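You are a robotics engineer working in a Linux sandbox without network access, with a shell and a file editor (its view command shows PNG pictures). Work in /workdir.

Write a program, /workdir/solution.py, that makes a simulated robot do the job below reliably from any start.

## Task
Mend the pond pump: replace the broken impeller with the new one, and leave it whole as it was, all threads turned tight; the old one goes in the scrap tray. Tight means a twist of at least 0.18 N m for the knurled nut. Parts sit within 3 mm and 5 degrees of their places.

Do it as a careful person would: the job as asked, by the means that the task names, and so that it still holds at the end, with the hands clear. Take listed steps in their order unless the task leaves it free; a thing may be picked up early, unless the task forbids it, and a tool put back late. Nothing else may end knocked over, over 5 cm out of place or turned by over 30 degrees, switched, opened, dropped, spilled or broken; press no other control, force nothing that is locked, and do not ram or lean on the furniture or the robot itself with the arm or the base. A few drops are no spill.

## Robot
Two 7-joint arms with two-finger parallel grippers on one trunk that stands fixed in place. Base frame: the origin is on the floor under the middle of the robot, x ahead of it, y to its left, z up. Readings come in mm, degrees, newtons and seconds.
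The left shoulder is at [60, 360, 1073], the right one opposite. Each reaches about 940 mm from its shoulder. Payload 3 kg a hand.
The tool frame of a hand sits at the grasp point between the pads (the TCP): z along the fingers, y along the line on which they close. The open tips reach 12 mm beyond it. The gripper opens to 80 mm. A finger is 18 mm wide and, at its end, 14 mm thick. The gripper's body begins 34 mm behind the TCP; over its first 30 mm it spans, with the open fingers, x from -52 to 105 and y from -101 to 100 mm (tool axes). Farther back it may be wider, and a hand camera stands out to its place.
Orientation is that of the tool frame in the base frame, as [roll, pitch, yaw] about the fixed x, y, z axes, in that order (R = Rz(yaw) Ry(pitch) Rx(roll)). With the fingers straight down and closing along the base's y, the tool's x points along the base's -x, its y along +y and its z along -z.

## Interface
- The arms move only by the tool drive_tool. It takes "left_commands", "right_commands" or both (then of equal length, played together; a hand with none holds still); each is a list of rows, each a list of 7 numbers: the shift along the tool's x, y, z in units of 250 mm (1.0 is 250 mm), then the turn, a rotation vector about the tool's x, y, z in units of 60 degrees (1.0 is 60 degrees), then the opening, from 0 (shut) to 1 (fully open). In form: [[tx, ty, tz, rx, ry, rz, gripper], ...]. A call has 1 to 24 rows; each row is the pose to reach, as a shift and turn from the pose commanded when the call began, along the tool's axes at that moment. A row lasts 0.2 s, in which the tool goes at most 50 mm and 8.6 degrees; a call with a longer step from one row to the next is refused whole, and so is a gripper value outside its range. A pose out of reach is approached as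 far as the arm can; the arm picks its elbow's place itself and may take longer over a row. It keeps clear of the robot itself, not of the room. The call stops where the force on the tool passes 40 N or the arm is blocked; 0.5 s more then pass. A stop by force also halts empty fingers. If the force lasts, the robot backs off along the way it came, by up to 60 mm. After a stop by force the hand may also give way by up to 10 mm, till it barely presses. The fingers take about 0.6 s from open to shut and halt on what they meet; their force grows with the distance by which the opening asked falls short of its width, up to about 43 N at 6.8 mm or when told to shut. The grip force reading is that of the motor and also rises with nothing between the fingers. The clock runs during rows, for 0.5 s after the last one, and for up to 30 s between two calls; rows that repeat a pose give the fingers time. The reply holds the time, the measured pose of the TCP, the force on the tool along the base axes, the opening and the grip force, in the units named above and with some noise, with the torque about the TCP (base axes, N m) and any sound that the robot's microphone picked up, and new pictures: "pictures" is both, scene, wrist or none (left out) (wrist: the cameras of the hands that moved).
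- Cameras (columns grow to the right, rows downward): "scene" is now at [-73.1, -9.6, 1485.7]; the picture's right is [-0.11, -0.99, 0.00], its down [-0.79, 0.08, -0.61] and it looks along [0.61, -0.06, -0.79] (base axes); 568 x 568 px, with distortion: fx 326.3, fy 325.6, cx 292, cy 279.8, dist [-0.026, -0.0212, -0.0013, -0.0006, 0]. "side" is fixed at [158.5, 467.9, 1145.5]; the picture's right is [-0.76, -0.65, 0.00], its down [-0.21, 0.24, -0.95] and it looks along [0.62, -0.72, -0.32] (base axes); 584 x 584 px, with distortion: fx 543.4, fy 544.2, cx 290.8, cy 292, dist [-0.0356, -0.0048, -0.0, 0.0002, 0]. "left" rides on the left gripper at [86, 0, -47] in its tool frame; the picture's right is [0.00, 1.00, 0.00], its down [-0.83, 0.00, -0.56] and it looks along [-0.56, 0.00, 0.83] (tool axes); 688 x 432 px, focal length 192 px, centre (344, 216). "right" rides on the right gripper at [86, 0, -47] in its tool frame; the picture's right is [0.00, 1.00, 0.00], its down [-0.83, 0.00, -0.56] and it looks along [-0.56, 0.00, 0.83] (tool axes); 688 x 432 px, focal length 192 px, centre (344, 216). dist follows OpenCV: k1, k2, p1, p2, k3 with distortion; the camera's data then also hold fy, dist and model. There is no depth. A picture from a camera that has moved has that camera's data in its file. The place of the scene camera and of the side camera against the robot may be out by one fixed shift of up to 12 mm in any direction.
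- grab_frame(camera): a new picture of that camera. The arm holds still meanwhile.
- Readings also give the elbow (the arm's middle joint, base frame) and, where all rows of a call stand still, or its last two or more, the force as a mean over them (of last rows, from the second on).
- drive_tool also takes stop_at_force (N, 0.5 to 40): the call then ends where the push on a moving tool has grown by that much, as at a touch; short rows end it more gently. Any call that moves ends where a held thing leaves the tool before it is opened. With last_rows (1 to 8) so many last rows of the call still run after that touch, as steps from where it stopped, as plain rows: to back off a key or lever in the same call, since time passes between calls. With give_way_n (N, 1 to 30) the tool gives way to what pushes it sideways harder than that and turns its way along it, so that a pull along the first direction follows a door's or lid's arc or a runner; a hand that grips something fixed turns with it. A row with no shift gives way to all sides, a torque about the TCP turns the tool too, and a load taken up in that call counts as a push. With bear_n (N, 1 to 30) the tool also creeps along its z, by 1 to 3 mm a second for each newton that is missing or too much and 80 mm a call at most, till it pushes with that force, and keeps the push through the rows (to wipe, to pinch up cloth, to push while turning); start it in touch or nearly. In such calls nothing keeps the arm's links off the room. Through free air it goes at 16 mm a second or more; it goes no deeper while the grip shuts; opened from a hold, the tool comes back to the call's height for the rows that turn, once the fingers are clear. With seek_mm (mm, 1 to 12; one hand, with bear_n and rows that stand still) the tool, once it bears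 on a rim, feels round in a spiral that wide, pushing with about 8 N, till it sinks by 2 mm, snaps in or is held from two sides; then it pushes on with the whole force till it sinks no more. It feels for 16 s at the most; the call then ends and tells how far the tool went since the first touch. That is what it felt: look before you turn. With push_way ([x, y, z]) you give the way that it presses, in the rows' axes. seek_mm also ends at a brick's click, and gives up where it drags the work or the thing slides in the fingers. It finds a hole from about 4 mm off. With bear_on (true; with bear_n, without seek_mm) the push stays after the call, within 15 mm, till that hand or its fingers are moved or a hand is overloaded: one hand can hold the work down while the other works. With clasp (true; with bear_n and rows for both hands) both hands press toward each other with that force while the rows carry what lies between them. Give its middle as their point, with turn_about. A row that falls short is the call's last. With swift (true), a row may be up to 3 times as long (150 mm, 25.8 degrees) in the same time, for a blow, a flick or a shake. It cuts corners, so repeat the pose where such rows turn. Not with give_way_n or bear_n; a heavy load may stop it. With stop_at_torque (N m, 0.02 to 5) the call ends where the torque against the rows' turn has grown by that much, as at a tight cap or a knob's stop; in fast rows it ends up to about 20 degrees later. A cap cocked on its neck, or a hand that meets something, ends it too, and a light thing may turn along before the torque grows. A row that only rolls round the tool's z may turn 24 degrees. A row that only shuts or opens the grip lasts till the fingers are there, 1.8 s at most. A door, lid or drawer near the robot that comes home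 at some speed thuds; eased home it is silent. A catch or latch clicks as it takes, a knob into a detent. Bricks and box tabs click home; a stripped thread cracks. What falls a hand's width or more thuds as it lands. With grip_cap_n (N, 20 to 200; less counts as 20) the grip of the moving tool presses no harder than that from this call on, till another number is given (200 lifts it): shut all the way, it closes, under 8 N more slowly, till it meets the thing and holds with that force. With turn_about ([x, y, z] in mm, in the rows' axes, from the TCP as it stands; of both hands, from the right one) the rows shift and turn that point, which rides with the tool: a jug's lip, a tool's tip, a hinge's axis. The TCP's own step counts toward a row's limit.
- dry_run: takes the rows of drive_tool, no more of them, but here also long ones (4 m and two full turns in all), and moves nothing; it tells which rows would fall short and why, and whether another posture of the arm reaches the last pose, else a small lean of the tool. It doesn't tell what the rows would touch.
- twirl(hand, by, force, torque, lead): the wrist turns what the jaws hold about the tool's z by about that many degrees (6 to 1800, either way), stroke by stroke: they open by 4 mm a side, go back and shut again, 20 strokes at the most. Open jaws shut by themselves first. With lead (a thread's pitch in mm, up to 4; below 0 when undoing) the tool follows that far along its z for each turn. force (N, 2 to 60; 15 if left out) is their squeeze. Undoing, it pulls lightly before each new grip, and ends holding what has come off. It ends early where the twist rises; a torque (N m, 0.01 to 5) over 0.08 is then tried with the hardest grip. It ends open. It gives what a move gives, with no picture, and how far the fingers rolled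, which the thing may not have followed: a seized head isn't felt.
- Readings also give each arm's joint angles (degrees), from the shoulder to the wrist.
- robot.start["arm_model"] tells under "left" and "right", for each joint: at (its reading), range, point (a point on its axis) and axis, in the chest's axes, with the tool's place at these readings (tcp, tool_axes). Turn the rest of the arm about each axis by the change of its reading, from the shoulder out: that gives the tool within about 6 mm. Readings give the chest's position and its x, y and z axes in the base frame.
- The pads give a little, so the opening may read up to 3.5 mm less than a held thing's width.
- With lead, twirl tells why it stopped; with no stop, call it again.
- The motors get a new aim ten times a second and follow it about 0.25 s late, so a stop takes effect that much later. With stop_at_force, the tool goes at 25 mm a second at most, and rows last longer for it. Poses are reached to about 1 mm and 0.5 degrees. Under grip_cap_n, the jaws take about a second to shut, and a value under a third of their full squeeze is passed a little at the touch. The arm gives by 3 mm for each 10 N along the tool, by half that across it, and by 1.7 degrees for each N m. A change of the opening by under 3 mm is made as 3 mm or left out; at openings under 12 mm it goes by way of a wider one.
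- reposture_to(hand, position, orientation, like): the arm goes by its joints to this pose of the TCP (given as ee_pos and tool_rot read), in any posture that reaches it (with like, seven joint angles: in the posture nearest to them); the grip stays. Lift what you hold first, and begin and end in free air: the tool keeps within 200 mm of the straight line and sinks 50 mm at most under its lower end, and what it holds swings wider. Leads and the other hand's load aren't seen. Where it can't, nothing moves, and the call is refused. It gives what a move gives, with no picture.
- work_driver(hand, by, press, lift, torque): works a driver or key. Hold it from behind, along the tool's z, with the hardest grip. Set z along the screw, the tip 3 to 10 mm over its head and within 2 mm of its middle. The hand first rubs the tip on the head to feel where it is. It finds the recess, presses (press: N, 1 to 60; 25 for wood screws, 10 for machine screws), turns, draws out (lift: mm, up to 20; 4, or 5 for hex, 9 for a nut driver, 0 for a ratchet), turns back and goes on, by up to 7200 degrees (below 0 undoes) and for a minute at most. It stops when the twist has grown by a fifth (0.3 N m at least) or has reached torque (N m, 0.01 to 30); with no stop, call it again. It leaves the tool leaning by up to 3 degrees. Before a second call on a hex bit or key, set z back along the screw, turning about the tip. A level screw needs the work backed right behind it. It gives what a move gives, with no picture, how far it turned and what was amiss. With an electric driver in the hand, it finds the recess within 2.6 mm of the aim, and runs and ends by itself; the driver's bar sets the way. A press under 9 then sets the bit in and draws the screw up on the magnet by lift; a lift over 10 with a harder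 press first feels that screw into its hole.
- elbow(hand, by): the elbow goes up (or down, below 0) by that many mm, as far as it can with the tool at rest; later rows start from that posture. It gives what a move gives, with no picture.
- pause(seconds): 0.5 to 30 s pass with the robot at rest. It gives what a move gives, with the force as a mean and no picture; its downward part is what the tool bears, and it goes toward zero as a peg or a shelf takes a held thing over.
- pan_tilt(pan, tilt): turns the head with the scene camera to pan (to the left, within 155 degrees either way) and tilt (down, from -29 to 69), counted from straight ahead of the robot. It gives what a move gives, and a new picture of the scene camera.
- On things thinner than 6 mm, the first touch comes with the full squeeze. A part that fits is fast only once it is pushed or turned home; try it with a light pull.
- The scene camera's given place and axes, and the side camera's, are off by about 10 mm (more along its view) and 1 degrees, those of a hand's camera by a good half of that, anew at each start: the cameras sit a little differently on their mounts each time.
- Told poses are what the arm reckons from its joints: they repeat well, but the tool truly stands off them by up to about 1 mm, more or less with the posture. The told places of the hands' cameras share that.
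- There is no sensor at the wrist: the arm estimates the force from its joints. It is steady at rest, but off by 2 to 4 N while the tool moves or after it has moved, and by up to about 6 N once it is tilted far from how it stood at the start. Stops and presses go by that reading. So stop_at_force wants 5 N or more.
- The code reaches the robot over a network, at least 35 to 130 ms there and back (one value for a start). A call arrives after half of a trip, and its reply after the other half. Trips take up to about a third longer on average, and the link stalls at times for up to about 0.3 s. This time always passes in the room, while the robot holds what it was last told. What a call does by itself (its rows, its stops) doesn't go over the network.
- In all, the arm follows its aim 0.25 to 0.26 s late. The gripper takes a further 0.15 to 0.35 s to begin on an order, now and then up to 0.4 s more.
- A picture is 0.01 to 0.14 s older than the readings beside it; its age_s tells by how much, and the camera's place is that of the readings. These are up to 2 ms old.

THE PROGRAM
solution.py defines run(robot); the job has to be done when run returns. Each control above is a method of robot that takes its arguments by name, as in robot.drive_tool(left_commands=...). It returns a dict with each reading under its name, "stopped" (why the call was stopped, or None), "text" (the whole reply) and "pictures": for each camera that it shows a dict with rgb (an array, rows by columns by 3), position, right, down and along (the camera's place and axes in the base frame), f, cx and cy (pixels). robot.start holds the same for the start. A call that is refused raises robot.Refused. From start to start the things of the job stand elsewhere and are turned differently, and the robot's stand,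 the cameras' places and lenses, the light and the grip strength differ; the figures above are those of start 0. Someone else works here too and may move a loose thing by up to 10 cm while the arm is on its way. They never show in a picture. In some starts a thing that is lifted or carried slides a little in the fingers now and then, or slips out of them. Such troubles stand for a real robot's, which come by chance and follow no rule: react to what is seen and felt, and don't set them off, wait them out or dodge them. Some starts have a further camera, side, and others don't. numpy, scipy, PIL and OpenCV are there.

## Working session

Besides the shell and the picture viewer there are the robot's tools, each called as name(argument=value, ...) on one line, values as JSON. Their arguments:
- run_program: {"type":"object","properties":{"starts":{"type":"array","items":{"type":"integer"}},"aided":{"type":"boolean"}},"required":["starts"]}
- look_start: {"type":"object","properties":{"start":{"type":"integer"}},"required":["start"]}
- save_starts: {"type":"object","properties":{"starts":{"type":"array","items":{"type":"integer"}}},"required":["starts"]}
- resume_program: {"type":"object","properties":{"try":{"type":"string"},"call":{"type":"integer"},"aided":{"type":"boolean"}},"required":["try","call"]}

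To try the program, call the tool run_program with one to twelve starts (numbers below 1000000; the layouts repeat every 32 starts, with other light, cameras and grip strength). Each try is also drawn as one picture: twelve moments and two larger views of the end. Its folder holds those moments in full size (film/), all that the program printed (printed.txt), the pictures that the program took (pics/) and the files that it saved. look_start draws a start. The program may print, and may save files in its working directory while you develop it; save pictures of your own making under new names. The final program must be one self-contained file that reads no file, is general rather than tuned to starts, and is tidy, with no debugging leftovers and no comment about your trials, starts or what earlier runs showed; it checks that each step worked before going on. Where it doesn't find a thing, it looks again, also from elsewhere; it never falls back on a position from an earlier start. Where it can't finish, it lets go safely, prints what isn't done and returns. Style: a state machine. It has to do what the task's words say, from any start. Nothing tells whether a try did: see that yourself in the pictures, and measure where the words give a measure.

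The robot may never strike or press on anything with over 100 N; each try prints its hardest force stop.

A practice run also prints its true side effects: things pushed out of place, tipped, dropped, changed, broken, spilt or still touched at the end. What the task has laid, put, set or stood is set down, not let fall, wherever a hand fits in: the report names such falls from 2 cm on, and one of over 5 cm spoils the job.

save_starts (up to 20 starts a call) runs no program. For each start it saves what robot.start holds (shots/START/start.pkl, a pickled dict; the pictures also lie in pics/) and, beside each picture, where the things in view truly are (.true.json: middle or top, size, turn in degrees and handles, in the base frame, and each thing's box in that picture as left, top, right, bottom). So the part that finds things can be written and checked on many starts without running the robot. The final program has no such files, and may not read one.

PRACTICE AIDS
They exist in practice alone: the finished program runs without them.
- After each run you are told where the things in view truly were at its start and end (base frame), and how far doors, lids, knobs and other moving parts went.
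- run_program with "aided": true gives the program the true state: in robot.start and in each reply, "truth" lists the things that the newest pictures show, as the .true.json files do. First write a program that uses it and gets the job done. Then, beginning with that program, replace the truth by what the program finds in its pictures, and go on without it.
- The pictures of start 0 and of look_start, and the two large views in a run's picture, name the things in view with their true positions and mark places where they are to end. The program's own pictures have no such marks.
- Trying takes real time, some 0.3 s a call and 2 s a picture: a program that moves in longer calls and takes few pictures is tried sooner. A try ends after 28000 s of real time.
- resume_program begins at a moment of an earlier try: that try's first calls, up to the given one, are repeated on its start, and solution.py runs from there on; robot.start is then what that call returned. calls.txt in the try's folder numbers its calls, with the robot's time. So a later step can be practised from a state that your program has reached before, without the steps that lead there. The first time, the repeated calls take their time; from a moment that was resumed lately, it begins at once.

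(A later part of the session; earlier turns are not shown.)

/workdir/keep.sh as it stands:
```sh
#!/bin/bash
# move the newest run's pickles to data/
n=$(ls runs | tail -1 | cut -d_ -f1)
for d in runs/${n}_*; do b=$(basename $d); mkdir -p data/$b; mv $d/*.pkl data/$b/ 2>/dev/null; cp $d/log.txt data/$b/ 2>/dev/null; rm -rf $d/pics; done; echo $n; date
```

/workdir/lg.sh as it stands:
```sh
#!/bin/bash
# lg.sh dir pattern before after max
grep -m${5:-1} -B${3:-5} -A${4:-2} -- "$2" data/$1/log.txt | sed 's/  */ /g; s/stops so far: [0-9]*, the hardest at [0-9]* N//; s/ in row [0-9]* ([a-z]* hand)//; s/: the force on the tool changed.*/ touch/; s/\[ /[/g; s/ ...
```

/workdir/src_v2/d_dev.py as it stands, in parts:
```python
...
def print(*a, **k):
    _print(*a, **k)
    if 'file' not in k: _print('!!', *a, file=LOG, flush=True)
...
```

View /workdir/runs/016_start21/film.png

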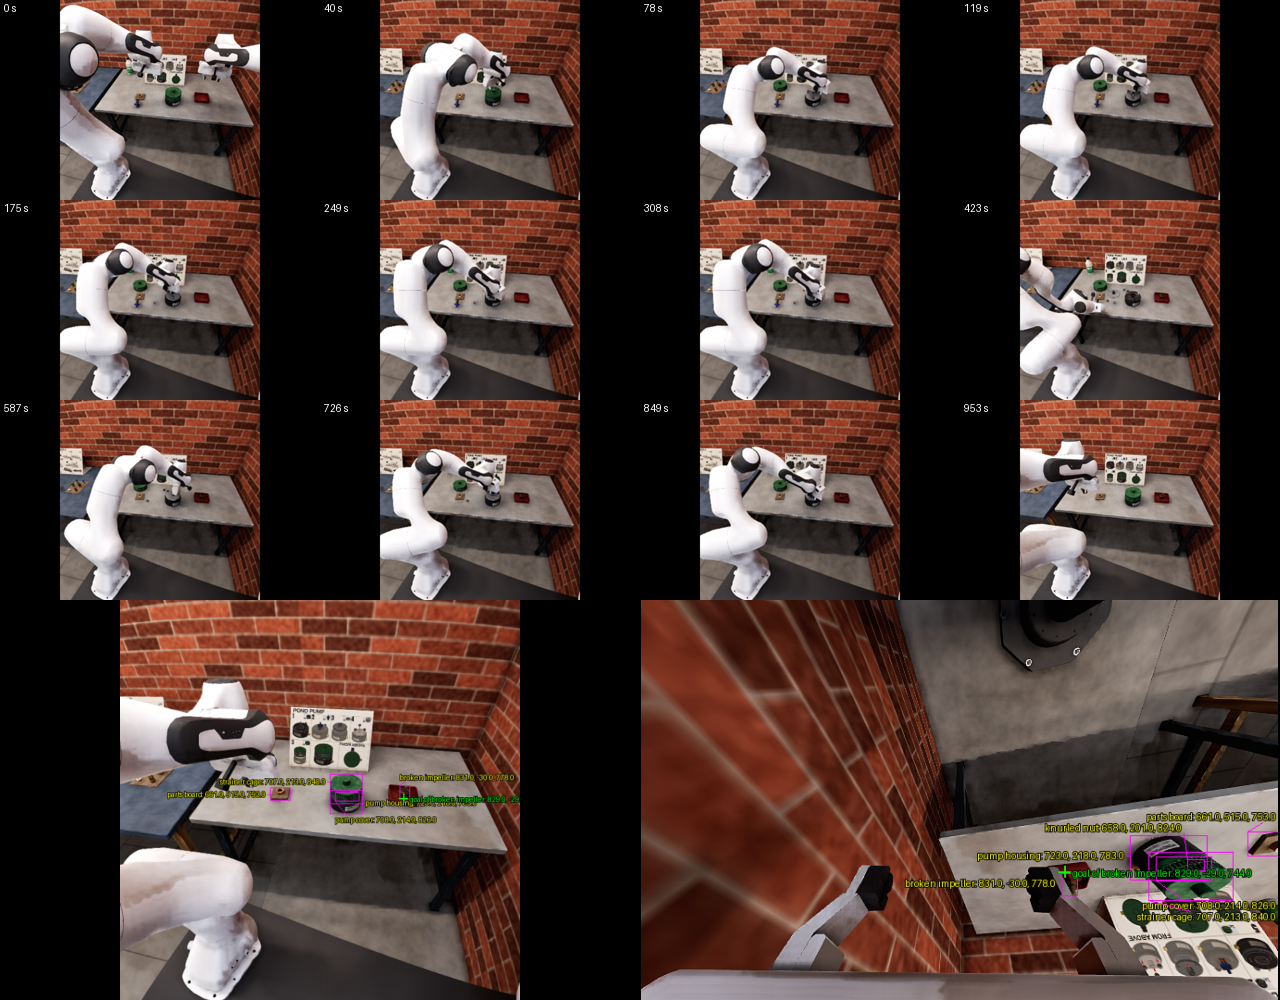

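```bash
cd /workdir && grep " r " data/016_start21/log.txt | tail -2 | cut -c1-250; tail -3 data/016_start21/log.txt | cut -c1-250; ls runs/016_start21 runs/016_start21/film; python3 - <<'EOF'
import cv2,glob,json,numpy as np
im=cv2.imread(sorted(glob.glob('runs/016_start21/film/*'))[-1]); print(im.shape)
ims=[]
for s in (0,3,7,12):
    im=cv2.imread(f'shots/{s}/pics/000_scene.png'); ims.append(cv2.resize(im[40:260,150:450],None,fx=2.2,fy=2.2,interpolation=cv2.INTER_CUBIC))
cv2.imwrite('pics/m.png',np.vstack([np.hstack(ims[:2]),np.hstack(ims[2:])]))
EOF
```

```text
199 410s r new_in.install.set_aside.use.rest.travel [ 595.3 -165.5  988.8   19.9   -0.1] F [0.7 1.3 0.7] T -0.14 g 79.9
200 413s r new_in.install.set_aside.use.rest.unwind [ 370.1 -388.  1059.7   -0.2   -0.1] F [-1.7  0.7 -0.7] T -0.04 g 79.9 q [ -5.2 -43.7   0.  159.3   0.   64.3  -4.9]
501 951s l withdraw.rest.travel [596.  165.1 989.4 -20.   -0. ] F [ 0.2  1.  -0.7] T -0.18 g 0.0
502 953s l withdraw.rest.unwind [ 369.5  420.1 1060.4    0.1    0. ] F [ 0.5  1.1 -0.1] T -0.19 g 0.0 q [-11.5 -42.7   0.6 158.7   0.2  64.  -11.1]
!! The pump is mended.
runs/016_start21:
calls.txt
film
film.png
log.txt
printed.txt
solution.py

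runs/016_start21/film:
00_0s.png
01_40s.png
02_78s.png
03_119s.png
04_175s.png
05_249s.png
06_308s.png
07_423s.png
08_587s.png
09_726s.png
10_849s.png
11_953s.png
(400, 640, 3)
```

View /workdir/pics/m.png

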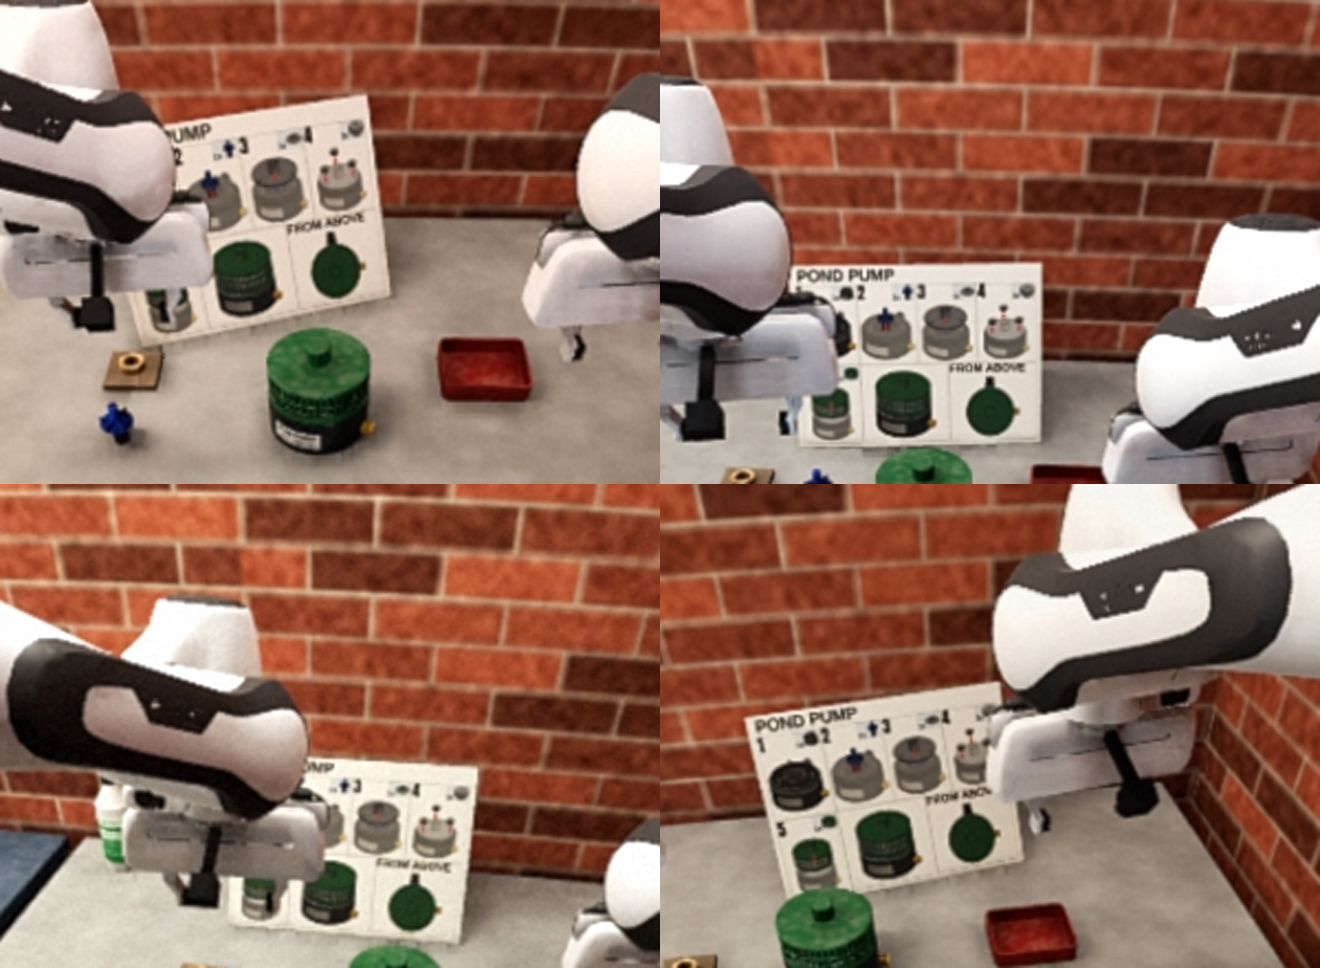

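```bash
cd /workdir && W=240 ./lg.sh 016_start22 '!!' 14 36
```

```text
210 438s l new_in.install.set_aside.use.unwind [595.6 164.7 990.1 -19.7 0.1] F [1.2 -0.6 0.7] T 0.08 g 79.9 q [21.3 9 -1.3 119.6 0.1 51.5 0.3]
 = free_spot new impeller [618 12 740 0 0.]
 = plan_move new impeller cost 62 grip [901.4 203.5 815.9 -195 30.] leave [618 12 804 -195 30.] stance [618 12 740 0 0.]
211 440s l new_in.install.set_aside.pick.reach_round.look.travel [595.4 164.9 990.2 -151.9 -0.] F [-0.1 0.1 1.5] T -0.15 g 64.1
212 444s l new_in.install.set_aside.pick.reach_round.look.travel [880 207.8 855.7 -195.6 30.1] F [1 0.4 0.4] T -0.18 g 64.1
 pic 34 bottle of descaler [1215, 485, 840] y-94 t0
 = find blue 0.68[901.1 203.7 751.9 0 0.]
 = sight new impeller table [901.1 203.7 751.9 0 0.]
 = plan_move new impeller cost 57 grip [901.1 203.7 815.9 -195 30.] leave [618 12 804 -195 30.] stance [618 12 740 0 0.]
213 445s l new_in.install.set_aside.pick.reach_round [886.5 205.9 842 -195.1 30.1] F [2 -1.4 1.5] T 0.03 g 42.0
214 447s l new_in.install.set_aside.pick.reach_round [901.3 202.4 815.3 -195.1 30.1] F [-0.2 -0.1 -0.7] T 0.1 g 42.0
 = plan_move new impeller cost 57 grip [901.1 203.7 815.9 -195 30.] leave [618 12 804 -195 30.] stance [618 12 740 0 0.]
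215 448s l new_in.install.set_aside.pick.shut_on.jaws [901.3 202.5 815.4 -195.1 30.1] F [0.1 0.4 -0.1] T 0.04 g 13.2
216 450s l new_in.install.set_aside.put.bring_over.travel [773.5 116.7 820.4 -195.1 30.2] F [1.7 0.4 0.2] T -0.18 g 0.0 stopped: the held thing left the tool; the commanded pose is now the measured one
!! Trying to seat the new impeller: the new impeller slipped out of the fingers.
217 452s l free_hand.jaws [773.5 116.8 820.6 -195.1 30.1] F [-0.1 -1.3 1.7] T -0.04 g 7.9
218 453s l free_hand [756.2 121 850.2 -195.1 30.2] F [0.3 -1.1 0.8] T -0.06 g 7.9
219 456s l tidy_up.locate.look_round.look.travel [772.6 116.7 882.2 -68.8 -0.1] F [-0.3 -0.7 0.] T -0.03 g 79.9
 pic 35 new impeller [822, 148, 774] y67 t0
220 458s l tidy_up.locate.look_round.look.travel [773.3 116.6 883.1 31.1 -0.2] F [1.6 1.2 1.4] T 0.06 g 79.9
 pic 36 
 = find blue 0.84[822 148.5 740 0 0.] 0.49[805.4 153 784.2 303.9 125.] 0.46[800.8 157.6 784.2 337.7 125.]
 = find blue 0.65[809.2 154.8 784.2 27.9 125.] 0.64[809 154.6 784.2 29.2 125.] 0.58[822.5 148.4 740 0 0.]
 = hunt blue 0.72[822.5 148.3 739.2 0 0.] 0.71[822.5 148.3 739.2 0 0.] 0.48[808.4 154.6 783.5 26.4 118.6]
221 462s l tidy_up.locate.look_round.look.travel [816.6 149.6 886.2 34.5 -0.1] F [0.3 -0.6 1.1] T -0.1 g 79.9 cpu 2.8
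 pic 37 
222 465s l tidy_up.locate.look_round.look.travel [817.3 150 886.2 -65.6 0.] F [1.4 -1 0.8] T 0.03 g 79.9
 pic 38 
 = find blue 0.79[821.8 148.1 740 0 0.] 0.58[808.7 155.7 784.2 18.1 125.] 0.43[813.7 115.5 784.2 81.8 125.]
 = find blue 0.79[822.1 148.2 740 0 0.]
 = hunt blue 0.79[822.4 148.2 739 0 0.] 0.79[822.4 148.2 739 0 0.] 0.43[806.6 154.9 785.6 23.1 130.7]
 = locate new impeller table [822.4 148.2 740 0 0.]
===== new_in after call 222
 = free_spot new impeller [618 12 740 0 0.]
 = plan_move new impeller cost 14 grip [822.4 148.2 804 -195 6.] leave [618 12 804 -195 6.] stance [618 12 740 0 0.]
223 470s l new_in.install.set_aside.pick.reach_round.look.travel [818.6 149.5 848.6 -195.1 5.8] F [0.2 -0.6 -0.8] T 0.05 g 63.8 cpu 2.6
 pic 39 
 = find blue 0.59[821.6 148.1 740 0 0.]
 = sight new impeller table [821.6 148.1 740 0 0.]
 = plan_move new impeller cost 10 grip [821.6 148.1 804 -195 6.] leave [618 12 804 -195 6.] stance [618 12 740 0 0.]
224 472s l new_in.install.set_aside.pick.reach_round [818.4 149.5 833.4 -195.1 5.8] F [-1.4 -1.1 0.9] T 0.19 g 42.0
225 474s l new_in.install.set_aside.pick.reach_round [821.8 149 804.3 -195.1 5.8] F [1 -2.2 0.3] T 0.08 g 42.0
 = plan_move new impeller cost 10 grip [821.6 148.1 804 -195 6.] leave [618 12 804 -195 6.] stance [618 12 740 0 0.]
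226 475s l new_in.install.set_aside.pick.shut_on.jaws [821.7 148.7 804.4 -195.1 5.8] F [1.4 -2.7 1.6] T 0.09 g 13.2
227 478s l new_in.install.set_aside.put.bring_over.travel [618 11.8 816.5 -195 6.] F [0.4 1 -0.3] T -0.02 g 13.2
228 480s l new_in.install.set_aside.put.feel_down.rise [618.2 12 804.3 -195 6.] F [1.1 -0.8 1.1] T 0.07 g 13.2 stopped touch
229 481s l new_in.install.set_aside.put.let_go.jaws [618.2 12 804.3 -195 6.] F [1.3 -1 0.9] T 0.07 g 34.3
230 482s l new_in.install.set_aside.put.let_go [614.4 12.3 836 -195 6.] F [0.3 -1.8 1.] T -0.02 g 34.3
231 484s l new_in.install.measure_pump.look_at_pump.use.rest.travel [614.9 12.6 850.9 -63.2 0.] F [1.2 -3 0.5] T 0.07 g 34.3
232 487s l new_in.install.measure_pump.look_at_pump.use.rest.travel [596 165.2 989.8 -19.9 0.] F [2 -2.5 2.5] T -0.11 g 34.3
233 490s l new_in.install.measure_pump.look_at_pump.use.rest.unwind [369.5 420.1 1059.9 -0.1 -0.1] F [1.7 -0.3 1.4] T 0.09 g 34.3 q [-11.2 -42.8 0.1 158.8 0.3 63.9 -11.3]
```

run_program(starts=[33,36,37,38,39,40,42,43,44,46,47,48], aided=true)

```text
start 33: the program ran to its end; ended at 909 s after 460 calls; force stops 0; side effects: none; picture: runs/017_start33/film.png
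truly, at the start (base frame, mm): pump housing middle [662.0, 134.0, 783.0], turned -85.0 degrees; new impeller middle [717.0, 352.0, 774.0], turned -152.0 degrees; pump cover middle [647.0, 140.0, 826.0], turned -85.0 degrees; knurled nut middle [651.0, 89.0, 824.0], turned -85.0 degrees; knurled nut middle [601.0, 162.0, 824.0], turned -85.0 degrees; strainer cage middle [647.0, 140.0, 840.0], turned -85.0 degrees; scrap tray top [798.0, -65.0, 744.0], turned -87.0 degrees; parts board middle [767.0, 464.0, 753.0], turned -87.0 degrees; scrap tray middle [798.0, -65.0, 755.0], turned -87.0 degrees
truly, at the end (base frame, mm): pump housing middle [662.0, 136.0, 783.0], turned -85.0 degrees; new impeller middle [646.0, 142.0, 796.0], turned -152.0 degrees; pump cover middle [647.0, 142.0, 826.0], turned -85.0 degrees; knurled nut middle [651.0, 91.0, 824.0], turned -131.0 degrees; knurled nut middle [600.0, 163.0, 824.0], turned 140.0 degrees; strainer cage middle [646.0, 141.0, 840.0], turned -85.0 degrees; broken impeller middle [801.0, -64.0, 778.0], turned -86.0 degrees; scrap tray top [798.0, -65.0, 744.0], turned -87.0 degrees
The pump is mended.

start 36: the program ran to its end; ended at 981 s after 512 calls; force stops 0; side effects: none; picture: runs/017_start36/film.png
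truly, at the start (base frame, mm): pump housing middle [777.0, 194.0, 783.0], turned -104.0 degrees; new impeller middle [658.0, 482.0, 774.0], turned 48.0 degrees; pump cover middle [764.0, 204.0, 826.0], turned -104.0 degrees; knurled nut middle [752.0, 155.0, 824.0], turned -104.0 degrees; knurled nut middle [728.0, 240.0, 824.0], turned -104.0 degrees; strainer cage middle [764.0, 204.0, 840.0], turned -104.0 degrees; scrap tray top [852.0, -64.0, 744.0], turned -83.0 degrees; scrap tray middle [852.0, -64.0, 755.0], turned -83.0 degrees
truly, at the end (base frame, mm): pump housing middle [776.0, 194.0, 783.0], turned -105.0 degrees; new impeller middle [764.0, 205.0, 796.0], turned 170.0 degrees; pump cover middle [764.0, 205.0, 826.0], turned -105.0 degrees; knurled nut middle [751.0, 155.0, 824.0], turned 158.0 degrees; knurled nut middle [727.0, 241.0, 824.0], turned -156.0 degrees; strainer cage middle [763.0, 205.0, 840.0], turned -105.0 degrees; broken impeller middle [855.0, -66.0, 778.0], turned -105.0 degrees; scrap tray top [852.0, -64.0, 744.0], turned -83.0 degrees
Trying to take the cover off: the pump cover slipped out of the fingers.
Trying to seat the new impeller: the new impeller is not where it was.
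The pump is mended.

start 37: the program ran to its end; ended at 1172 s after 543 calls; force stops 0; side effects: none; picture: runs/017_start37/film.png
truly, at the start (base frame, mm): pump housing middle [709.0, 351.0, 783.0], turned -139.0 degrees; new impeller middle [709.0, 635.0, 774.0], turned 97.0 degrees; pump cover middle [704.0, 366.0, 826.0], turned -139.0 degrees; knurled nut middle [666.0, 333.0, 824.0], turned -139.0 degrees; knurled nut middle [695.0, 417.0, 824.0], turned -139.0 degrees; strainer cage middle [704.0, 366.0, 840.0], turned -139.0 degrees; scrap tray top [804.0, 73.0, 744.0], turned -76.0 degrees; scrap tray middle [804.0, 73.0, 755.0], turned -76.0 degrees
truly, at the end (base frame, mm): pump housing middle [709.0, 351.0, 783.0], turned -139.0 degrees; new impeller middle [705.0, 367.0, 796.0], turned 112.0 degrees; pump cover middle [705.0, 366.0, 826.0], turned -139.0 degrees; knurled nut middle [666.0, 333.0, 824.0], turned -177.0 degrees; knurled nut middle [694.0, 417.0, 824.0], turned -174.0 degrees; strainer cage middle [704.0, 366.0, 840.0], turned -139.0 degrees; broken impeller middle [809.0, 70.0, 778.0], turned -139.0 degrees; scrap tray top [804.0, 73.0, 744.0], turned -76.0 degrees
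Trying to seat the new impeller: the new impeller slipped out of the fingers.
Trying to turn the nuts tight: the knurled nut slipped out of the fingers.
Trying to turn the nuts tight: the fingers missed the knurled nut.
Trying to turn the nuts tight: the knurled nut is not where it was.
Trying to turn the nuts tight: the fingers missed the knurled nut.
The pump is mended.

start 38: the program ran to its end; ended at 911 s after 481 calls; force stops 0; side effects: none; picture: runs/017_start38/film.png
truly, at the start (base frame, mm): pump housing middle [756.0, -44.0, 783.0], turned -92.0 degrees; new impeller middle [580.0, 115.0, 774.0], turned -51.0 degrees; pump cover middle [742.0, -36.0, 826.0], turned -92.0 degrees; knurled nut middle [740.0, -87.0, 824.0], turned -92.0 degrees; knurled nut middle [698.0, -9.0, 824.0], turned -92.0 degrees; strainer cage middle [742.0, -36.0, 840.0], turned -92.0 degrees; scrap tray top [725.0, -369.0, 744.0], turned -100.0 degrees; scrap tray middle [725.0, -369.0, 755.0], turned -100.0 degrees; parts board middle [814.0, 154.0, 753.0], turned -100.0 degrees
truly, at the end (base frame, mm): pump housing middle [756.0, -43.0, 783.0], turned -91.0 degrees; new impeller middle [742.0, -35.0, 796.0], turned -50.0 degrees; pump cover middle [742.0, -35.0, 826.0], turned -91.0 degrees; knurled nut middle [698.0, -9.0, 824.0], turned -143.0 degrees; strainer cage middle [742.0, -35.0, 840.0], turned -92.0 degrees; broken impeller middle [727.0, -371.0, 778.0], turned -93.0 degrees; scrap tray top [725.0, -369.0, 744.0], turned -100.0 degrees
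The pump is mended.

start 39: the program ran to its end; ended at 941 s after 491 calls; force stops 1, the hardest at 40 N; side effects: none; picture: runs/017_start39/film.png
truly, at the start (base frame, mm): pump housing middle [774.0, -35.0, 783.0], turned -65.0 degrees; new impeller middle [759.0, 314.0, 774.0], turned 90.0 degrees; pump cover middle [757.0, -34.0, 826.0], turned -65.0 degrees; knurled nut middle [787.0, 7.0, 824.0], turned -65.0 degrees; knurled nut middle [707.0, -30.0, 824.0], turned -65.0 degrees; strainer cage middle [757.0, -34.0, 840.0], turned -65.0 degrees; scrap tray top [798.0, -246.0, 744.0], turned -94.0 degrees; scrap tray middle [798.0, -246.0, 755.0], turned -94.0 degrees; parts board middle [832.0, 283.0, 753.0], turned -94.0 degrees
truly, at the end (base frame, mm): pump housing middle [773.0, -35.0, 783.0], turned -67.0 degrees; new impeller middle [757.0, -34.0, 796.0], turned 87.0 degrees; pump cover middle [757.0, -34.0, 826.0], turned -67.0 degrees; knurled nut middle [788.0, 7.0, 824.0], turned -167.0 degrees; knurled nut middle [706.0, -28.0, 824.0], turned 125.0 degrees; strainer cage middle [757.0, -34.0, 840.0], turned -65.0 degrees; broken impeller middle [801.0, -247.0, 778.0], turned -64.0 degrees; scrap tray top [798.0, -246.0, 744.0], turned -94.0 degrees
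The pump is mended.

start 40: the program ran to its end; ended at 497 s after 229 calls; force stops 3, the hardest at 105 N; side effects: none; picture: runs/017_start40/film.png
truly, at the start (base frame, mm): pump housing middle [753.0, -70.0, 783.0], turned -59.0 degrees; new impeller middle [694.0, 320.0, 774.0], turned -47.0 degrees; pump cover middle [737.0, -71.0, 826.0], turned -59.0 degrees; knurled nut middle [761.0, -26.0, 824.0], turned -59.0 degrees; knurled nut middle [686.0, -72.0, 824.0], turned -59.0 degrees; strainer cage middle [737.0, -71.0, 840.0], turned -59.0 degrees; scrap tray top [802.0, -302.0, 744.0], turned -95.0 degrees; parts board middle [733.0, 239.0, 753.0], turned -105.0 degrees; scrap tray middle [802.0, -302.0, 755.0], turned -95.0 degrees
truly, at the end (base frame, mm): pump housing middle [733.0, -75.0, 783.0], turned -60.0 degrees; new impeller middle [694.0, 320.0, 774.0], turned -47.0 degrees; pump cover middle [717.0, -77.0, 826.0], turned -60.0 degrees; knurled nut middle [667.0, -243.0, 748.0], turned -120.0 degrees; knurled nut middle [674.0, -308.0, 748.0], turned -172.0 degrees; knurled nut middle [665.0, -162.0, 751.0], turned -113.0 degrees; strainer cage middle [796.0, -491.0, 777.0], turned -59.0 degrees; scrap tray top [802.0, -302.0, 744.0], turned -95.0 degrees
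Trying to undo the nuts: the knurled nut slipped out of the fingers.
Trying to undo the nuts: the hand met something beside the knurled nut.
Trying to undo the nuts: the hand met something beside the knurled nut.
Trying to undo the nuts: the hand met something beside the knurled nut.
Trying to undo the nuts: the hand met something beside the knurled nut.
Trying to undo the nuts: the right hand did not get through.
Trying to undo the nuts: the right hand did not get through.
Trying to undo the nuts: the right hand did not get through.
Not done: undo the nuts; take the cover off; put the broken impeller in the tray; seat the new impeller; seat the cover; turn the nuts tight; slide the pump back to its place; press the cage on

start 42: the program ran to its end; ended at 914 s after 476 calls; force stops 0; side effects: none; picture: runs/017_start42/film.png
truly, at the start (base frame, mm): pump housing middle [697.0, 31.0, 783.0], turned -98.0 degrees; new impeller middle [735.0, 272.0, 774.0], turned -94.0 degrees; pump cover middle [684.0, 40.0, 826.0], turned -98.0 degrees; knurled nut middle [731.0, 59.0, 824.0], turned -98.0 degrees; knurled nut middle [644.0, 72.0, 824.0], turned -98.0 degrees; strainer cage middle [684.0, 40.0, 840.0], turned -98.0 degrees; scrap tray top [759.0, -237.0, 744.0], turned -90.0 degrees; parts board middle [704.0, 209.0, 753.0], turned -89.0 degrees; scrap tray middle [759.0, -237.0, 755.0], turned -90.0 degrees; leaflet middle [1007.0, 90.0, 873.0], turned -95.0 degrees
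truly, at the end (base frame, mm): pump housing middle [697.0, 32.0, 783.0], turned -98.0 degrees; new impeller middle [683.0, 42.0, 796.0], turned -98.0 degrees; pump cover middle [684.0, 41.0, 826.0], turned -99.0 degrees; knurled nut middle [676.0, -9.0, 824.0], turned 9.0 degrees; knurled nut middle [731.0, 60.0, 824.0], turned 90.0 degrees; knurled nut middle [643.0, 73.0, 824.0], turned -120.0 degrees; strainer cage middle [683.0, 41.0, 840.0], turned -100.0 degrees; broken impeller middle [763.0, -236.0, 778.0], turned -98.0 degrees; scrap tray top [759.0, -237.0, 744.0], turned -90.0 degrees
Trying to seat the new impeller: the new impeller is not where it was.
The pump is mended.

start 43: the program ran to its end; ended at 895 s after 484 calls; force stops 0; side effects: none; picture: runs/017_start43/film.png
truly, at the start (base frame, mm): pump housing middle [741.0, 152.0, 783.0], turned -97.0 degrees; new impeller middle [643.0, 499.0, 774.0], turned 49.0 degrees; pump cover middle [727.0, 161.0, 826.0], turned -97.0 degrees; knurled nut middle [686.0, 191.0, 824.0], turned -97.0 degrees; strainer cage middle [727.0, 161.0, 840.0], turned -97.0 degrees; scrap tray top [778.0, -61.0, 744.0], turned -87.0 degrees; scrap tray middle [778.0, -61.0, 755.0], turned -87.0 degrees
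truly, at the end (base frame, mm): pump housing middle [741.0, 153.0, 783.0], turned -98.0 degrees; new impeller middle [727.0, 162.0, 796.0], turned 48.0 degrees; pump cover middle [729.0, 163.0, 826.0], turned -98.0 degrees; knurled nut middle [720.0, 112.0, 824.0], turned 169.0 degrees; knurled nut middle [688.0, 194.0, 824.0], turned 177.0 degrees; strainer cage middle [728.0, 162.0, 840.0], turned -97.0 degrees; broken impeller middle [783.0, -61.0, 778.0], turned -97.0 degrees; scrap tray top [778.0, -61.0, 744.0], turned -87.0 degrees
The pump is mended.

start 44: the program ran to its end; ended at 869 s after 465 calls; force stops 0; side effects: none; picture: runs/017_start44/film.png
truly, at the start (base frame, mm): pump housing middle [753.0, -103.0, 783.0], turned -104.0 degrees; new impeller middle [556.0, -71.0, 774.0], turned 60.0 degrees; pump cover middle [741.0, -93.0, 826.0], turned -104.0 degrees; knurled nut middle [790.0, -78.0, 824.0], turned -104.0 degrees; knurled nut middle [704.0, -58.0, 824.0], turned -104.0 degrees; strainer cage middle [741.0, -93.0, 840.0], turned -104.0 degrees; scrap tray top [712.0, -401.0, 744.0], turned -100.0 degrees; scrap tray middle [712.0, -401.0, 755.0], turned -100.0 degrees; parts board middle [801.0, 121.0, 753.0], turned -100.0 degrees
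truly, at the end (base frame, mm): pump housing middle [755.0, -103.0, 783.0], turned -103.0 degrees; new impeller middle [742.0, -92.0, 796.0], turned 61.0 degrees; pump cover middle [742.0, -92.0, 826.0], turned -104.0 degrees; knurled nut middle [791.0, -78.0, 824.0], turned 136.0 degrees; knurled nut middle [705.0, -58.0, 824.0], turned -163.0 degrees; strainer cage middle [742.0, -93.0, 840.0], turned -103.0 degrees; broken impeller middle [715.0, -404.0, 778.0], turned -104.0 degrees; scrap tray top [712.0, -401.0, 744.0], turned -100.0 degrees
The pump is mended.

start 46: the program ran to its end; ended at 884 s after 458 calls; force stops 0; side effects: none; picture: runs/017_start46/film.png
truly, at the start (base frame, mm): pump housing middle [749.0, 80.0, 783.0], turned -110.0 degrees; new impeller middle [761.0, 410.0, 774.0], turned 128.0 degrees; pump cover middle [738.0, 91.0, 826.0], turned -110.0 degrees; knurled nut middle [720.0, 44.0, 824.0], turned -110.0 degrees; knurled nut middle [706.0, 131.0, 824.0], turned -110.0 degrees; strainer cage middle [738.0, 91.0, 840.0], turned -110.0 degrees; scrap tray top [849.0, -157.0, 744.0], turned -91.0 degrees; scrap tray middle [849.0, -157.0, 755.0], turned -91.0 degrees; parts board middle [863.0, 373.0, 753.0], turned -91.0 degrees
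truly, at the end (base frame, mm): pump housing middle [750.0, 81.0, 783.0], turned -110.0 degrees; new impeller middle [739.0, 93.0, 796.0], turned 128.0 degrees; pump cover middle [739.0, 92.0, 826.0], turned -110.0 degrees; knurled nut middle [721.0, 45.0, 824.0], turned -33.0 degrees; knurled nut middle [705.0, 132.0, 824.0], turned -172.0 degrees; strainer cage middle [738.0, 93.0, 840.0], turned -110.0 degrees; broken impeller middle [851.0, -158.0, 778.0], turned -110.0 degrees; scrap tray top [849.0, -157.0, 744.0], turned -91.0 degrees
The pump is mended.

start 47: the program ran to its end; ended at 862 s after 454 calls; force stops 0; side effects: none; picture: runs/017_start47/film.png
truly, at the start (base frame, mm): pump housing middle [693.0, 142.0, 783.0], turned -79.0 degrees; new impeller middle [659.0, 451.0, 774.0], turned 4.0 degrees; pump cover middle [677.0, 146.0, 826.0], turned -79.0 degrees; knurled nut middle [715.0, 180.0, 824.0], turned -79.0 degrees; knurled nut middle [629.0, 163.0, 824.0], turned -79.0 degrees; strainer cage middle [677.0, 146.0, 840.0], turned -79.0 degrees; scrap tray top [768.0, -196.0, 744.0], turned -88.0 degrees; parts board middle [636.0, 373.0, 753.0], turned -62.0 degrees; scrap tray middle [768.0, -196.0, 755.0], turned -88.0 degrees
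truly, at the end (base frame, mm): pump housing middle [691.0, 142.0, 783.0], turned -80.0 degrees; new impeller middle [676.0, 147.0, 796.0], turned 4.0 degrees; pump cover middle [676.0, 147.0, 826.0], turned -80.0 degrees; knurled nut middle [685.0, 96.0, 824.0], turned 18.0 degrees; knurled nut middle [715.0, 179.0, 824.0], turned 13.0 degrees; knurled nut middle [628.0, 164.0, 824.0], turned -129.0 degrees; strainer cage middle [676.0, 147.0, 840.0], turned -79.0 degrees; broken impeller middle [773.0, -198.0, 778.0], turned -79.0 degrees; scrap tray top [768.0, -196.0, 744.0], turned -88.0 degrees; parts board middle [636.0, 373.0, 753.0], turned -62.0 degrees
The pump is mended.

start 48: the program ran to its end; ended at 885 s after 474 calls; force stops 0; side effects: none; picture: runs/017_start48/film.png
truly, at the start (base frame, mm): pump housing middle [692.0, -55.0, 783.0], turned -85.0 degrees; new impeller middle [712.0, 239.0, 774.0], turned 176.0 degrees; pump cover middle [677.0, -50.0, 826.0], turned -85.0 degrees; knurled nut middle [719.0, -20.0, 824.0], turned -85.0 degrees; knurled nut middle [631.0, -29.0, 824.0], turned -85.0 degrees; strainer cage middle [677.0, -50.0, 840.0], turned -85.0 degrees; scrap tray top [724.0, -320.0, 744.0], turned -99.0 degrees; scrap tray middle [724.0, -320.0, 755.0], turned -99.0 degrees; parts board middle [805.0, 204.0, 753.0], turned -99.0 degrees
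truly, at the end (base frame, mm): pump housing middle [692.0, -55.0, 783.0], turned -85.0 degrees; new impeller middle [677.0, -49.0, 796.0], turned 176.0 degrees; pump cover middle [678.0, -49.0, 826.0], turned -85.0 degrees; knurled nut middle [719.0, -20.0, 824.0], turned 153.0 degrees; knurled nut middle [631.0, -27.0, 824.0], turned 46.0 degrees; strainer cage middle [677.0, -49.0, 840.0], turned -93.0 degrees; broken impeller middle [726.0, -321.0, 778.0], turned -85.0 degrees; scrap tray top [724.0, -320.0, 744.0], turned -99.0 degrees
The pump is mended.
```

```bash
cd /workdir && ./keep.sh && W=250 ./lg.sh 017_start40 '!!' 12 75
```

```text
017
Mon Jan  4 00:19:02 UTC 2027
165 346s r nuts_off.unscrew.stroke [664 -81.5 839.4 213.7 0.1] F [1.4 -0.2 -0.9] T -0.14 g 25.0
166 348s r nuts_off.unscrew.stroke.jaws [664 -81.5 839.4 213.7 0.1] F [1.4 -0.5 -1.1] T -0.12 g 32.8
167 351s r nuts_off.unscrew.stroke [664.5 -81.7 839.1 -74.7 0.2] F [-0.5 0.6 0.4] T -0.07 g 32.8
168 352s r nuts_off.unscrew.stroke.shut_on.jaws [664.2 -81.6 839.1 -74.4 0.2] F [-0.4 -0.7 -0.5] T -0.1 g 25.0
169 355s r nuts_off.unscrew.stroke [663.8 -81.3 840.2 214 0.3] F [1.2 -1.3 -1.] T 0.05 g 25.0
170 357s r nuts_off.unscrew.stroke.jaws [663.8 -81.4 840 213.8 0.3] F [0.9 -1.8 -0.5] T 0.06 g 32.8
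171 360s r nuts_off.unscrew.stroke [663.9 -81.5 839.8 -75 0.1] F [1.1 -1.3 -1.5] T 0.06 g 32.8
172 361s r nuts_off.unscrew.stroke.shut_on.jaws [664.2 -81.3 840.2 -74.2 -0.] F [0.2 0.5 -1.3] T 0.02 g 25.0
173 362s r nuts_off.unscrew.stroke [663.8 -81.6 840.2 -28.1 -0.1] F [1 0 -0.3] T -0.12 g 25.0
174 363s r nuts_off.unscrew.rise [664.1 -81.8 843.6 -28.3 -0.1] F [0.4 -0.6 -2.1] T -0.03 g 25.0
175 364s r nuts_off.lift.rise [663.7 -82 854.6 -28.3 -0.1] F [1 -0.7 -2.5] T -0.05 g 25.0
176 366s r nuts_off.put.bring_over.travel [673.6 -193.5 840.4 -28.3 0.] F [1.4 0.6 -1.] T -0.04 g 10.1 stopped: the held thing left the tool; the commanded pose is now the measured one
!! Trying to undo the nuts: the knurled nut slipped out of the fingers.
177 368s r free_hand.jaws [673.6 -193.2 840.4 -28.3 0.] F [1.6 0.9 -0.5] T -0.01 g 18.3
178 369s r free_hand [673.7 -193.3 875.3 -28.3 -0.1] F [1.5 -0.8 -1.9] T -0.09 g 18.3
179 370s r tidy_up.locate.look_round.look.travel [673.7 -193 887.1 -34.8 -0.1] F [0.4 0.3 -0.6] T 0.03 g 79.6
 pic 27 knurled nut [665, -162, 751] y-113 t49
180 373s r tidy_up.locate.look_round.look.travel [674.1 -193.3 887 65.3 -0.2] F [1.5 -0.6 -0.8] T 0.0 g 79.6
 pic 28 
 = find glinting 0.73[672.3 -162.8 745.3 179.7 49.] 0.70[671.2 -166.9 745.3 158.2 49.] 0.68[671.5 -166.2 745.3 163.4 49.]
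 = find glinting 0.73[672.3 -162.7 745.3 174.6 49.] 0.51[662 -110.1 745.3 46.9 49.] 0.43[662.6 -163.1 756.6 0 180.]
 = hunt glinting 0.77[670.8 -164.9 745.7 169.1 45.] 0.76[670.8 -164.9 745.8 169.3 44.9] 0.75[670.9 -164.2 745.7 172.3 44.9]
 = locate knurled nut table [670.8 -164.9 744.9 169.1 45.]
 = free_spot knurled nut [650 -412 740 0 0.]
 = plan_move knurled nut cost 471 grip [659.7 -162.7 756.4 169.1 44.] leave [650 -412.1 756.1 109.1 -1.] stance [650 -412 740 109.1 0.]
181 406s r tidy_up.set_aside.pick.reach_round.look.travel [628.8 -156.5 788.9 168.8 44.1] F [1.2 -0.4 0.8] T -0.05 g 63.6 cpu 29.2
 pic 29 
 = find glinting 0.77[669.9 -164 744.9 169.5 45.] 0.72[669.9 -163.2 744.9 173.4 45.] 0.43[659.2 -176.8 744.9 72.8 45.]
 = sight knurled nut table [669.9 -164 744.9 169.5 45.]
 = plan_move knurled nut cost 469 grip [658.7 -161.9 756.4 169.5 44.] leave [650 -412.1 756.1 109.5 -1.] stance [650 -412 740 109.5 0.]
182 407s r tidy_up.set_aside.pick.reach_round [638.8 -158.2 778.1 169.3 44.1] F [0.5 -0.3 -0.3] T -0.1 g 40.6
183 409s r tidy_up.set_aside.pick.reach_round [643.2 -159.5 772 169.3 44.1] F [-1.4 0.2 -0.2] T -0.24 g 40.6 stopped touch
184 410s r tidy_up.set_aside.pick.reach_round [642.9 -158.8 772.6 169.2 44.1] F [-0.9 -0.3 0.] T -0.2 g 40.6 stopped touch
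!! Trying to undo the nuts: the hand met something beside the knurled nut.
185 412s r free_hand.jaws [642.2 -161.1 773.1 169.2 44.1] F [-5.5 -5.7 2.8] T -0.05 g 47.6
186 413s r free_hand [620 -154.1 797.5 169.3 44.2] F [1.6 0.3 -1.2] T -0.17 g 48.4
187 417s r tidy_up.set_aside.use.travel [596.9 -164.4 990.7 20 0.1] F [-0.4 -0.7 -1.5] T 0.01 g 48.4
188 418s r tidy_up.set_aside.use.unwind [595.9 -165.8 989.9 20 0.] F [1.6 0.4 -0.2] T 0.07 g 48.4 q [22.4 9 -2.6 119.7 0.7 51.4 -0.6]
 = free_spot knurled nut [650 -412 740 0 0.]
 = plan_move knurled nut cost 503 grip [658.7 -161.9 756.4 169.5 44.] leave [650 -412.1 756.1 109.5 -1.] stance [650 -412 740 109.5 0.]
189 423s r tidy_up.set_aside.pick.reach_round.look.travel [627.6 -155.7 788.9 169.6 44.1] F [1.3 -0.4 -1.1] T -0.42 g 64.4
 pic 30 
 = find glinting 0.77[670.1 -163.3 744.9 172.4 45.] 0.71[670.1 -162.9 744.9 174.2 45.] 0.48[657.3 -164.4 744.9 315.9 45.]
 = sight knurled nut table [670.1 -163.3 744.9 172.4 45.]
 = plan_move knurled nut cost 494 grip [658.9 -161.8 756.4 172.4 44.] leave [649.9 -412 756.1 -7.6 -1.] stance [650 -412 740 -7.6 0.]
190 425s r tidy_up.set_aside.pick.reach_round [638 -158.7 778.2 172.3 44.1] F [0.8 1.6 -2.5] T -0.33 g 41.3
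191 426s r tidy_up.set_aside.pick.reach_round [645.1 -160.2 771.2 172.3 44.1] F [-0.3 0 0.8] T -0.22 g 41.3 stopped touch
192 427s r tidy_up.set_aside.pick.reach_round [644.7 -159.6 770.9 172.3 44.1] F [0.1 -0.9 0.9] T -0.15 g 41.3 stopped touch
!! Trying to undo the nuts: the hand met something beside the knurled nut.
193 429s r free_hand.jaws [644.4 -162.2 771.1 172.3 44.1] F [-5.3 -4.9 1.5] T -0.05 g 48.4
194 430s r free_hand [621.4 -156.6 795.8 172.3 44.2] F [1.9 0.6 -2.6] T -0.26 g 49.1
195 434s r tidy_up.set_aside.use.travel [622 -156 895 41.2 0.2] F [0.3 0.6 -1.6] T 0.05 g 49.1
196 435s r tidy_up.set_aside.use.travel [596.3 -164 989.8 19.9 0.1] F [0.8 -0.1 -1.1] T -0.02 g 49.1
197 436s r tidy_up.set_aside.use.unwind [595.6 -165 989.5 19.9 0.2] F [0.3 0.3 -2.4] T 0.0 g 49.1 q [24.6 9.1 -4.7 119.6 0.9 51.5 -0.5]
 = free_spot knurled nut [650 -412 740 0 0.]
 = plan_move knurled nut cost 528 grip [658.9 -161.8 756.4 172.4 44.] leave [649.9 -412 756.1 -7.6 -1.] stance [650 -412 740 -7.6 0.]
198 438s r tidy_up.set_aside.pick.reach_round.look.travel [595.5 -164.8 990.1 151 0.1] F [1.5 -0.1 -1.6] T 0.11 g 64.4
199 441s r tidy_up.set_aside.pick.reach_round.look.travel [628.3 -157.5 789.5 172.5 44.] F [2 0 -0.9] T -0.19 g 64.4
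 pic 31 pump housing [732, -76, 783] y-59 t0; pump cover [716, -78, 826] y-59 t0
 = find glinting 0.75[669.6 -163.4 744.9 172.3 45.] 0.51[669.7 -161.2 744.9 190.4 45.] 0.42[666.7 -185.3 744.9 98.3 45.]
 = sight knurled nut table [669.6 -163.4 744.9 172.3 45.]
 = plan_move knurled nut cost 520 grip [658.3 -161.9 756.4 172.3 44.] leave [649.9 -412 756.1 -7.7 -1.] stance [650 -412 740 -7.7 0.]
200 443s r tidy_up.set_aside.pick.reach_round [637.9 -158.8 778.3 172.5 44.] F [1.3 -0.3 0.3] T -0.02 g 41.3
201 444s r tidy_up.set_aside.pick.reach_round [645.8 -160 770.4 172.4 44.] F [0 -1.3 1.1] T -0.18 g 41.3 stopped touch
202 446s r tidy_up.set_aside.pick.reach_round [645.7 -159.5 770.4 172.5 44.] F [-0.4 -0.5 2.2] T -0.01 g 41.3 stopped touch
!! Trying to undo the nuts: the hand met something beside the knurled nut.
203 447s r free_hand.jaws [645.2 -161.7 770.8 172.4 44.1] F [-4.5 -5.5 3.4] T -0.13 g 48.4
204 448s r free_hand [622.1 -156.6 795.1 172.5 44.1] F [1.6 -0.3 -1.] T -0.22 g 49.1
205 452s r tidy_up.set_aside.use.travel [622.3 -155.9 895.1 41 0.1] F [0.3 0.5 -0.1] T 0.08 g 49.1
206 453s r tidy_up.set_aside.use.travel [595.5 -164.7 989.8 19.7 -0.] F [0.2 -0.4 -1.2] T -0.04 g 49.1
207 454s r tidy_up.set_aside.use.unwind [595.6 -164.6 989.7 19.7 -0.] F [0.2 -0.4 -1.3] T -0.03 g 49.1 q [25.8 9 -5.9 119.7 1 51.4 -0.3]
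 = free_spot knurled nut [650 -412 740 0 0.]
 = plan_move knurled nut cost 554 grip [658.6 -161.9 756.5 172.3 40.] leave [649.7 -412 756 -7.7 -5.] stance [650 -412 740 -7.7 0.]
208 456s r tidy_up.set_aside.pick.reach_round.look.travel [595.6 -164.3 990.3 151.1 -0.1] F [0.4 0.3 -0.2] T 0.14 g 64.4
209 459s r tidy_up.set_aside.pick.reach_round.look.travel [629.8 -157.7 791.1 172.4 39.9] F [1.1 0.4 -1.1] T -0.2 g 64.4
 pic 32 pump housing [733, -76, 783] y-59 t0
 = find glinting 0.84[669.8 -164.3 744.9 170.5 45.] 0.83[669.7 -164.5 744.9 169.3 45.] 0.47[655.8 -165.6 744.9 327.1 45.]
 = sight knurled nut table [669.8 -164.3 744.9 170.5 45.]
 = plan_move knurled nut cost 554 grip [658.6 -162.4 756.4 170.5 44.] leave [650 -412.1 756.1 110.5 -1.] stance [650 -412 740 110.5 0.]
210 461s r tidy_up.set_aside.pick.reach_round [638.2 -158.3 778.8 170.7 43.9] F [-1 0.2 -1.8] T -0.18 g 41.3
211 463s r tidy_up.set_aside.pick.reach_round [648.6 -160.6 767 170.6 43.9] F [-0.8 -3.4 2.2] T 0.04 g 41.0 stopped touch
212 464s r tidy_up.set_aside.pick.reach_round [648.4 -159.9 767.7 170.5 44.1] F [-2.2 -3 1.7] T 0.13 g 41.0 stopped touch
!! Trying to undo the nuts: the hand met something beside the knurled nut.
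213 466s r free_hand.jaws [647.3 -162.5 768.3 170.3 44.3] F [-4.1 -7.6 3.4] T -0.04 g 48.0
214 467s r free_hand [624.5 -156 792 170.5 44.2] F [0.9 0.3 -1.] T -0.16 g 49.1
215 471s r tidy_up.set_aside.use.travel [625.3 -155.2 894.4 40.4 0.6] F [0.2 -1.1 -1.5] T 0.08 g 49.1
216 472s r tidy_up.set_aside.use.travel [596.1 -162.9 989.6 19.3 0.2] F [1.5 -0.6 -0.7] T 0.08 g 49.1
217 473s r tidy_up.set_aside.use.unwind [595.9 -164.8 990 19.8 0.1] F [1.8 0.6 -1.7] T -0.09 g 49.1 q [21.6 9 -1.6 119.6 0.4 51.5 -0.1]
```

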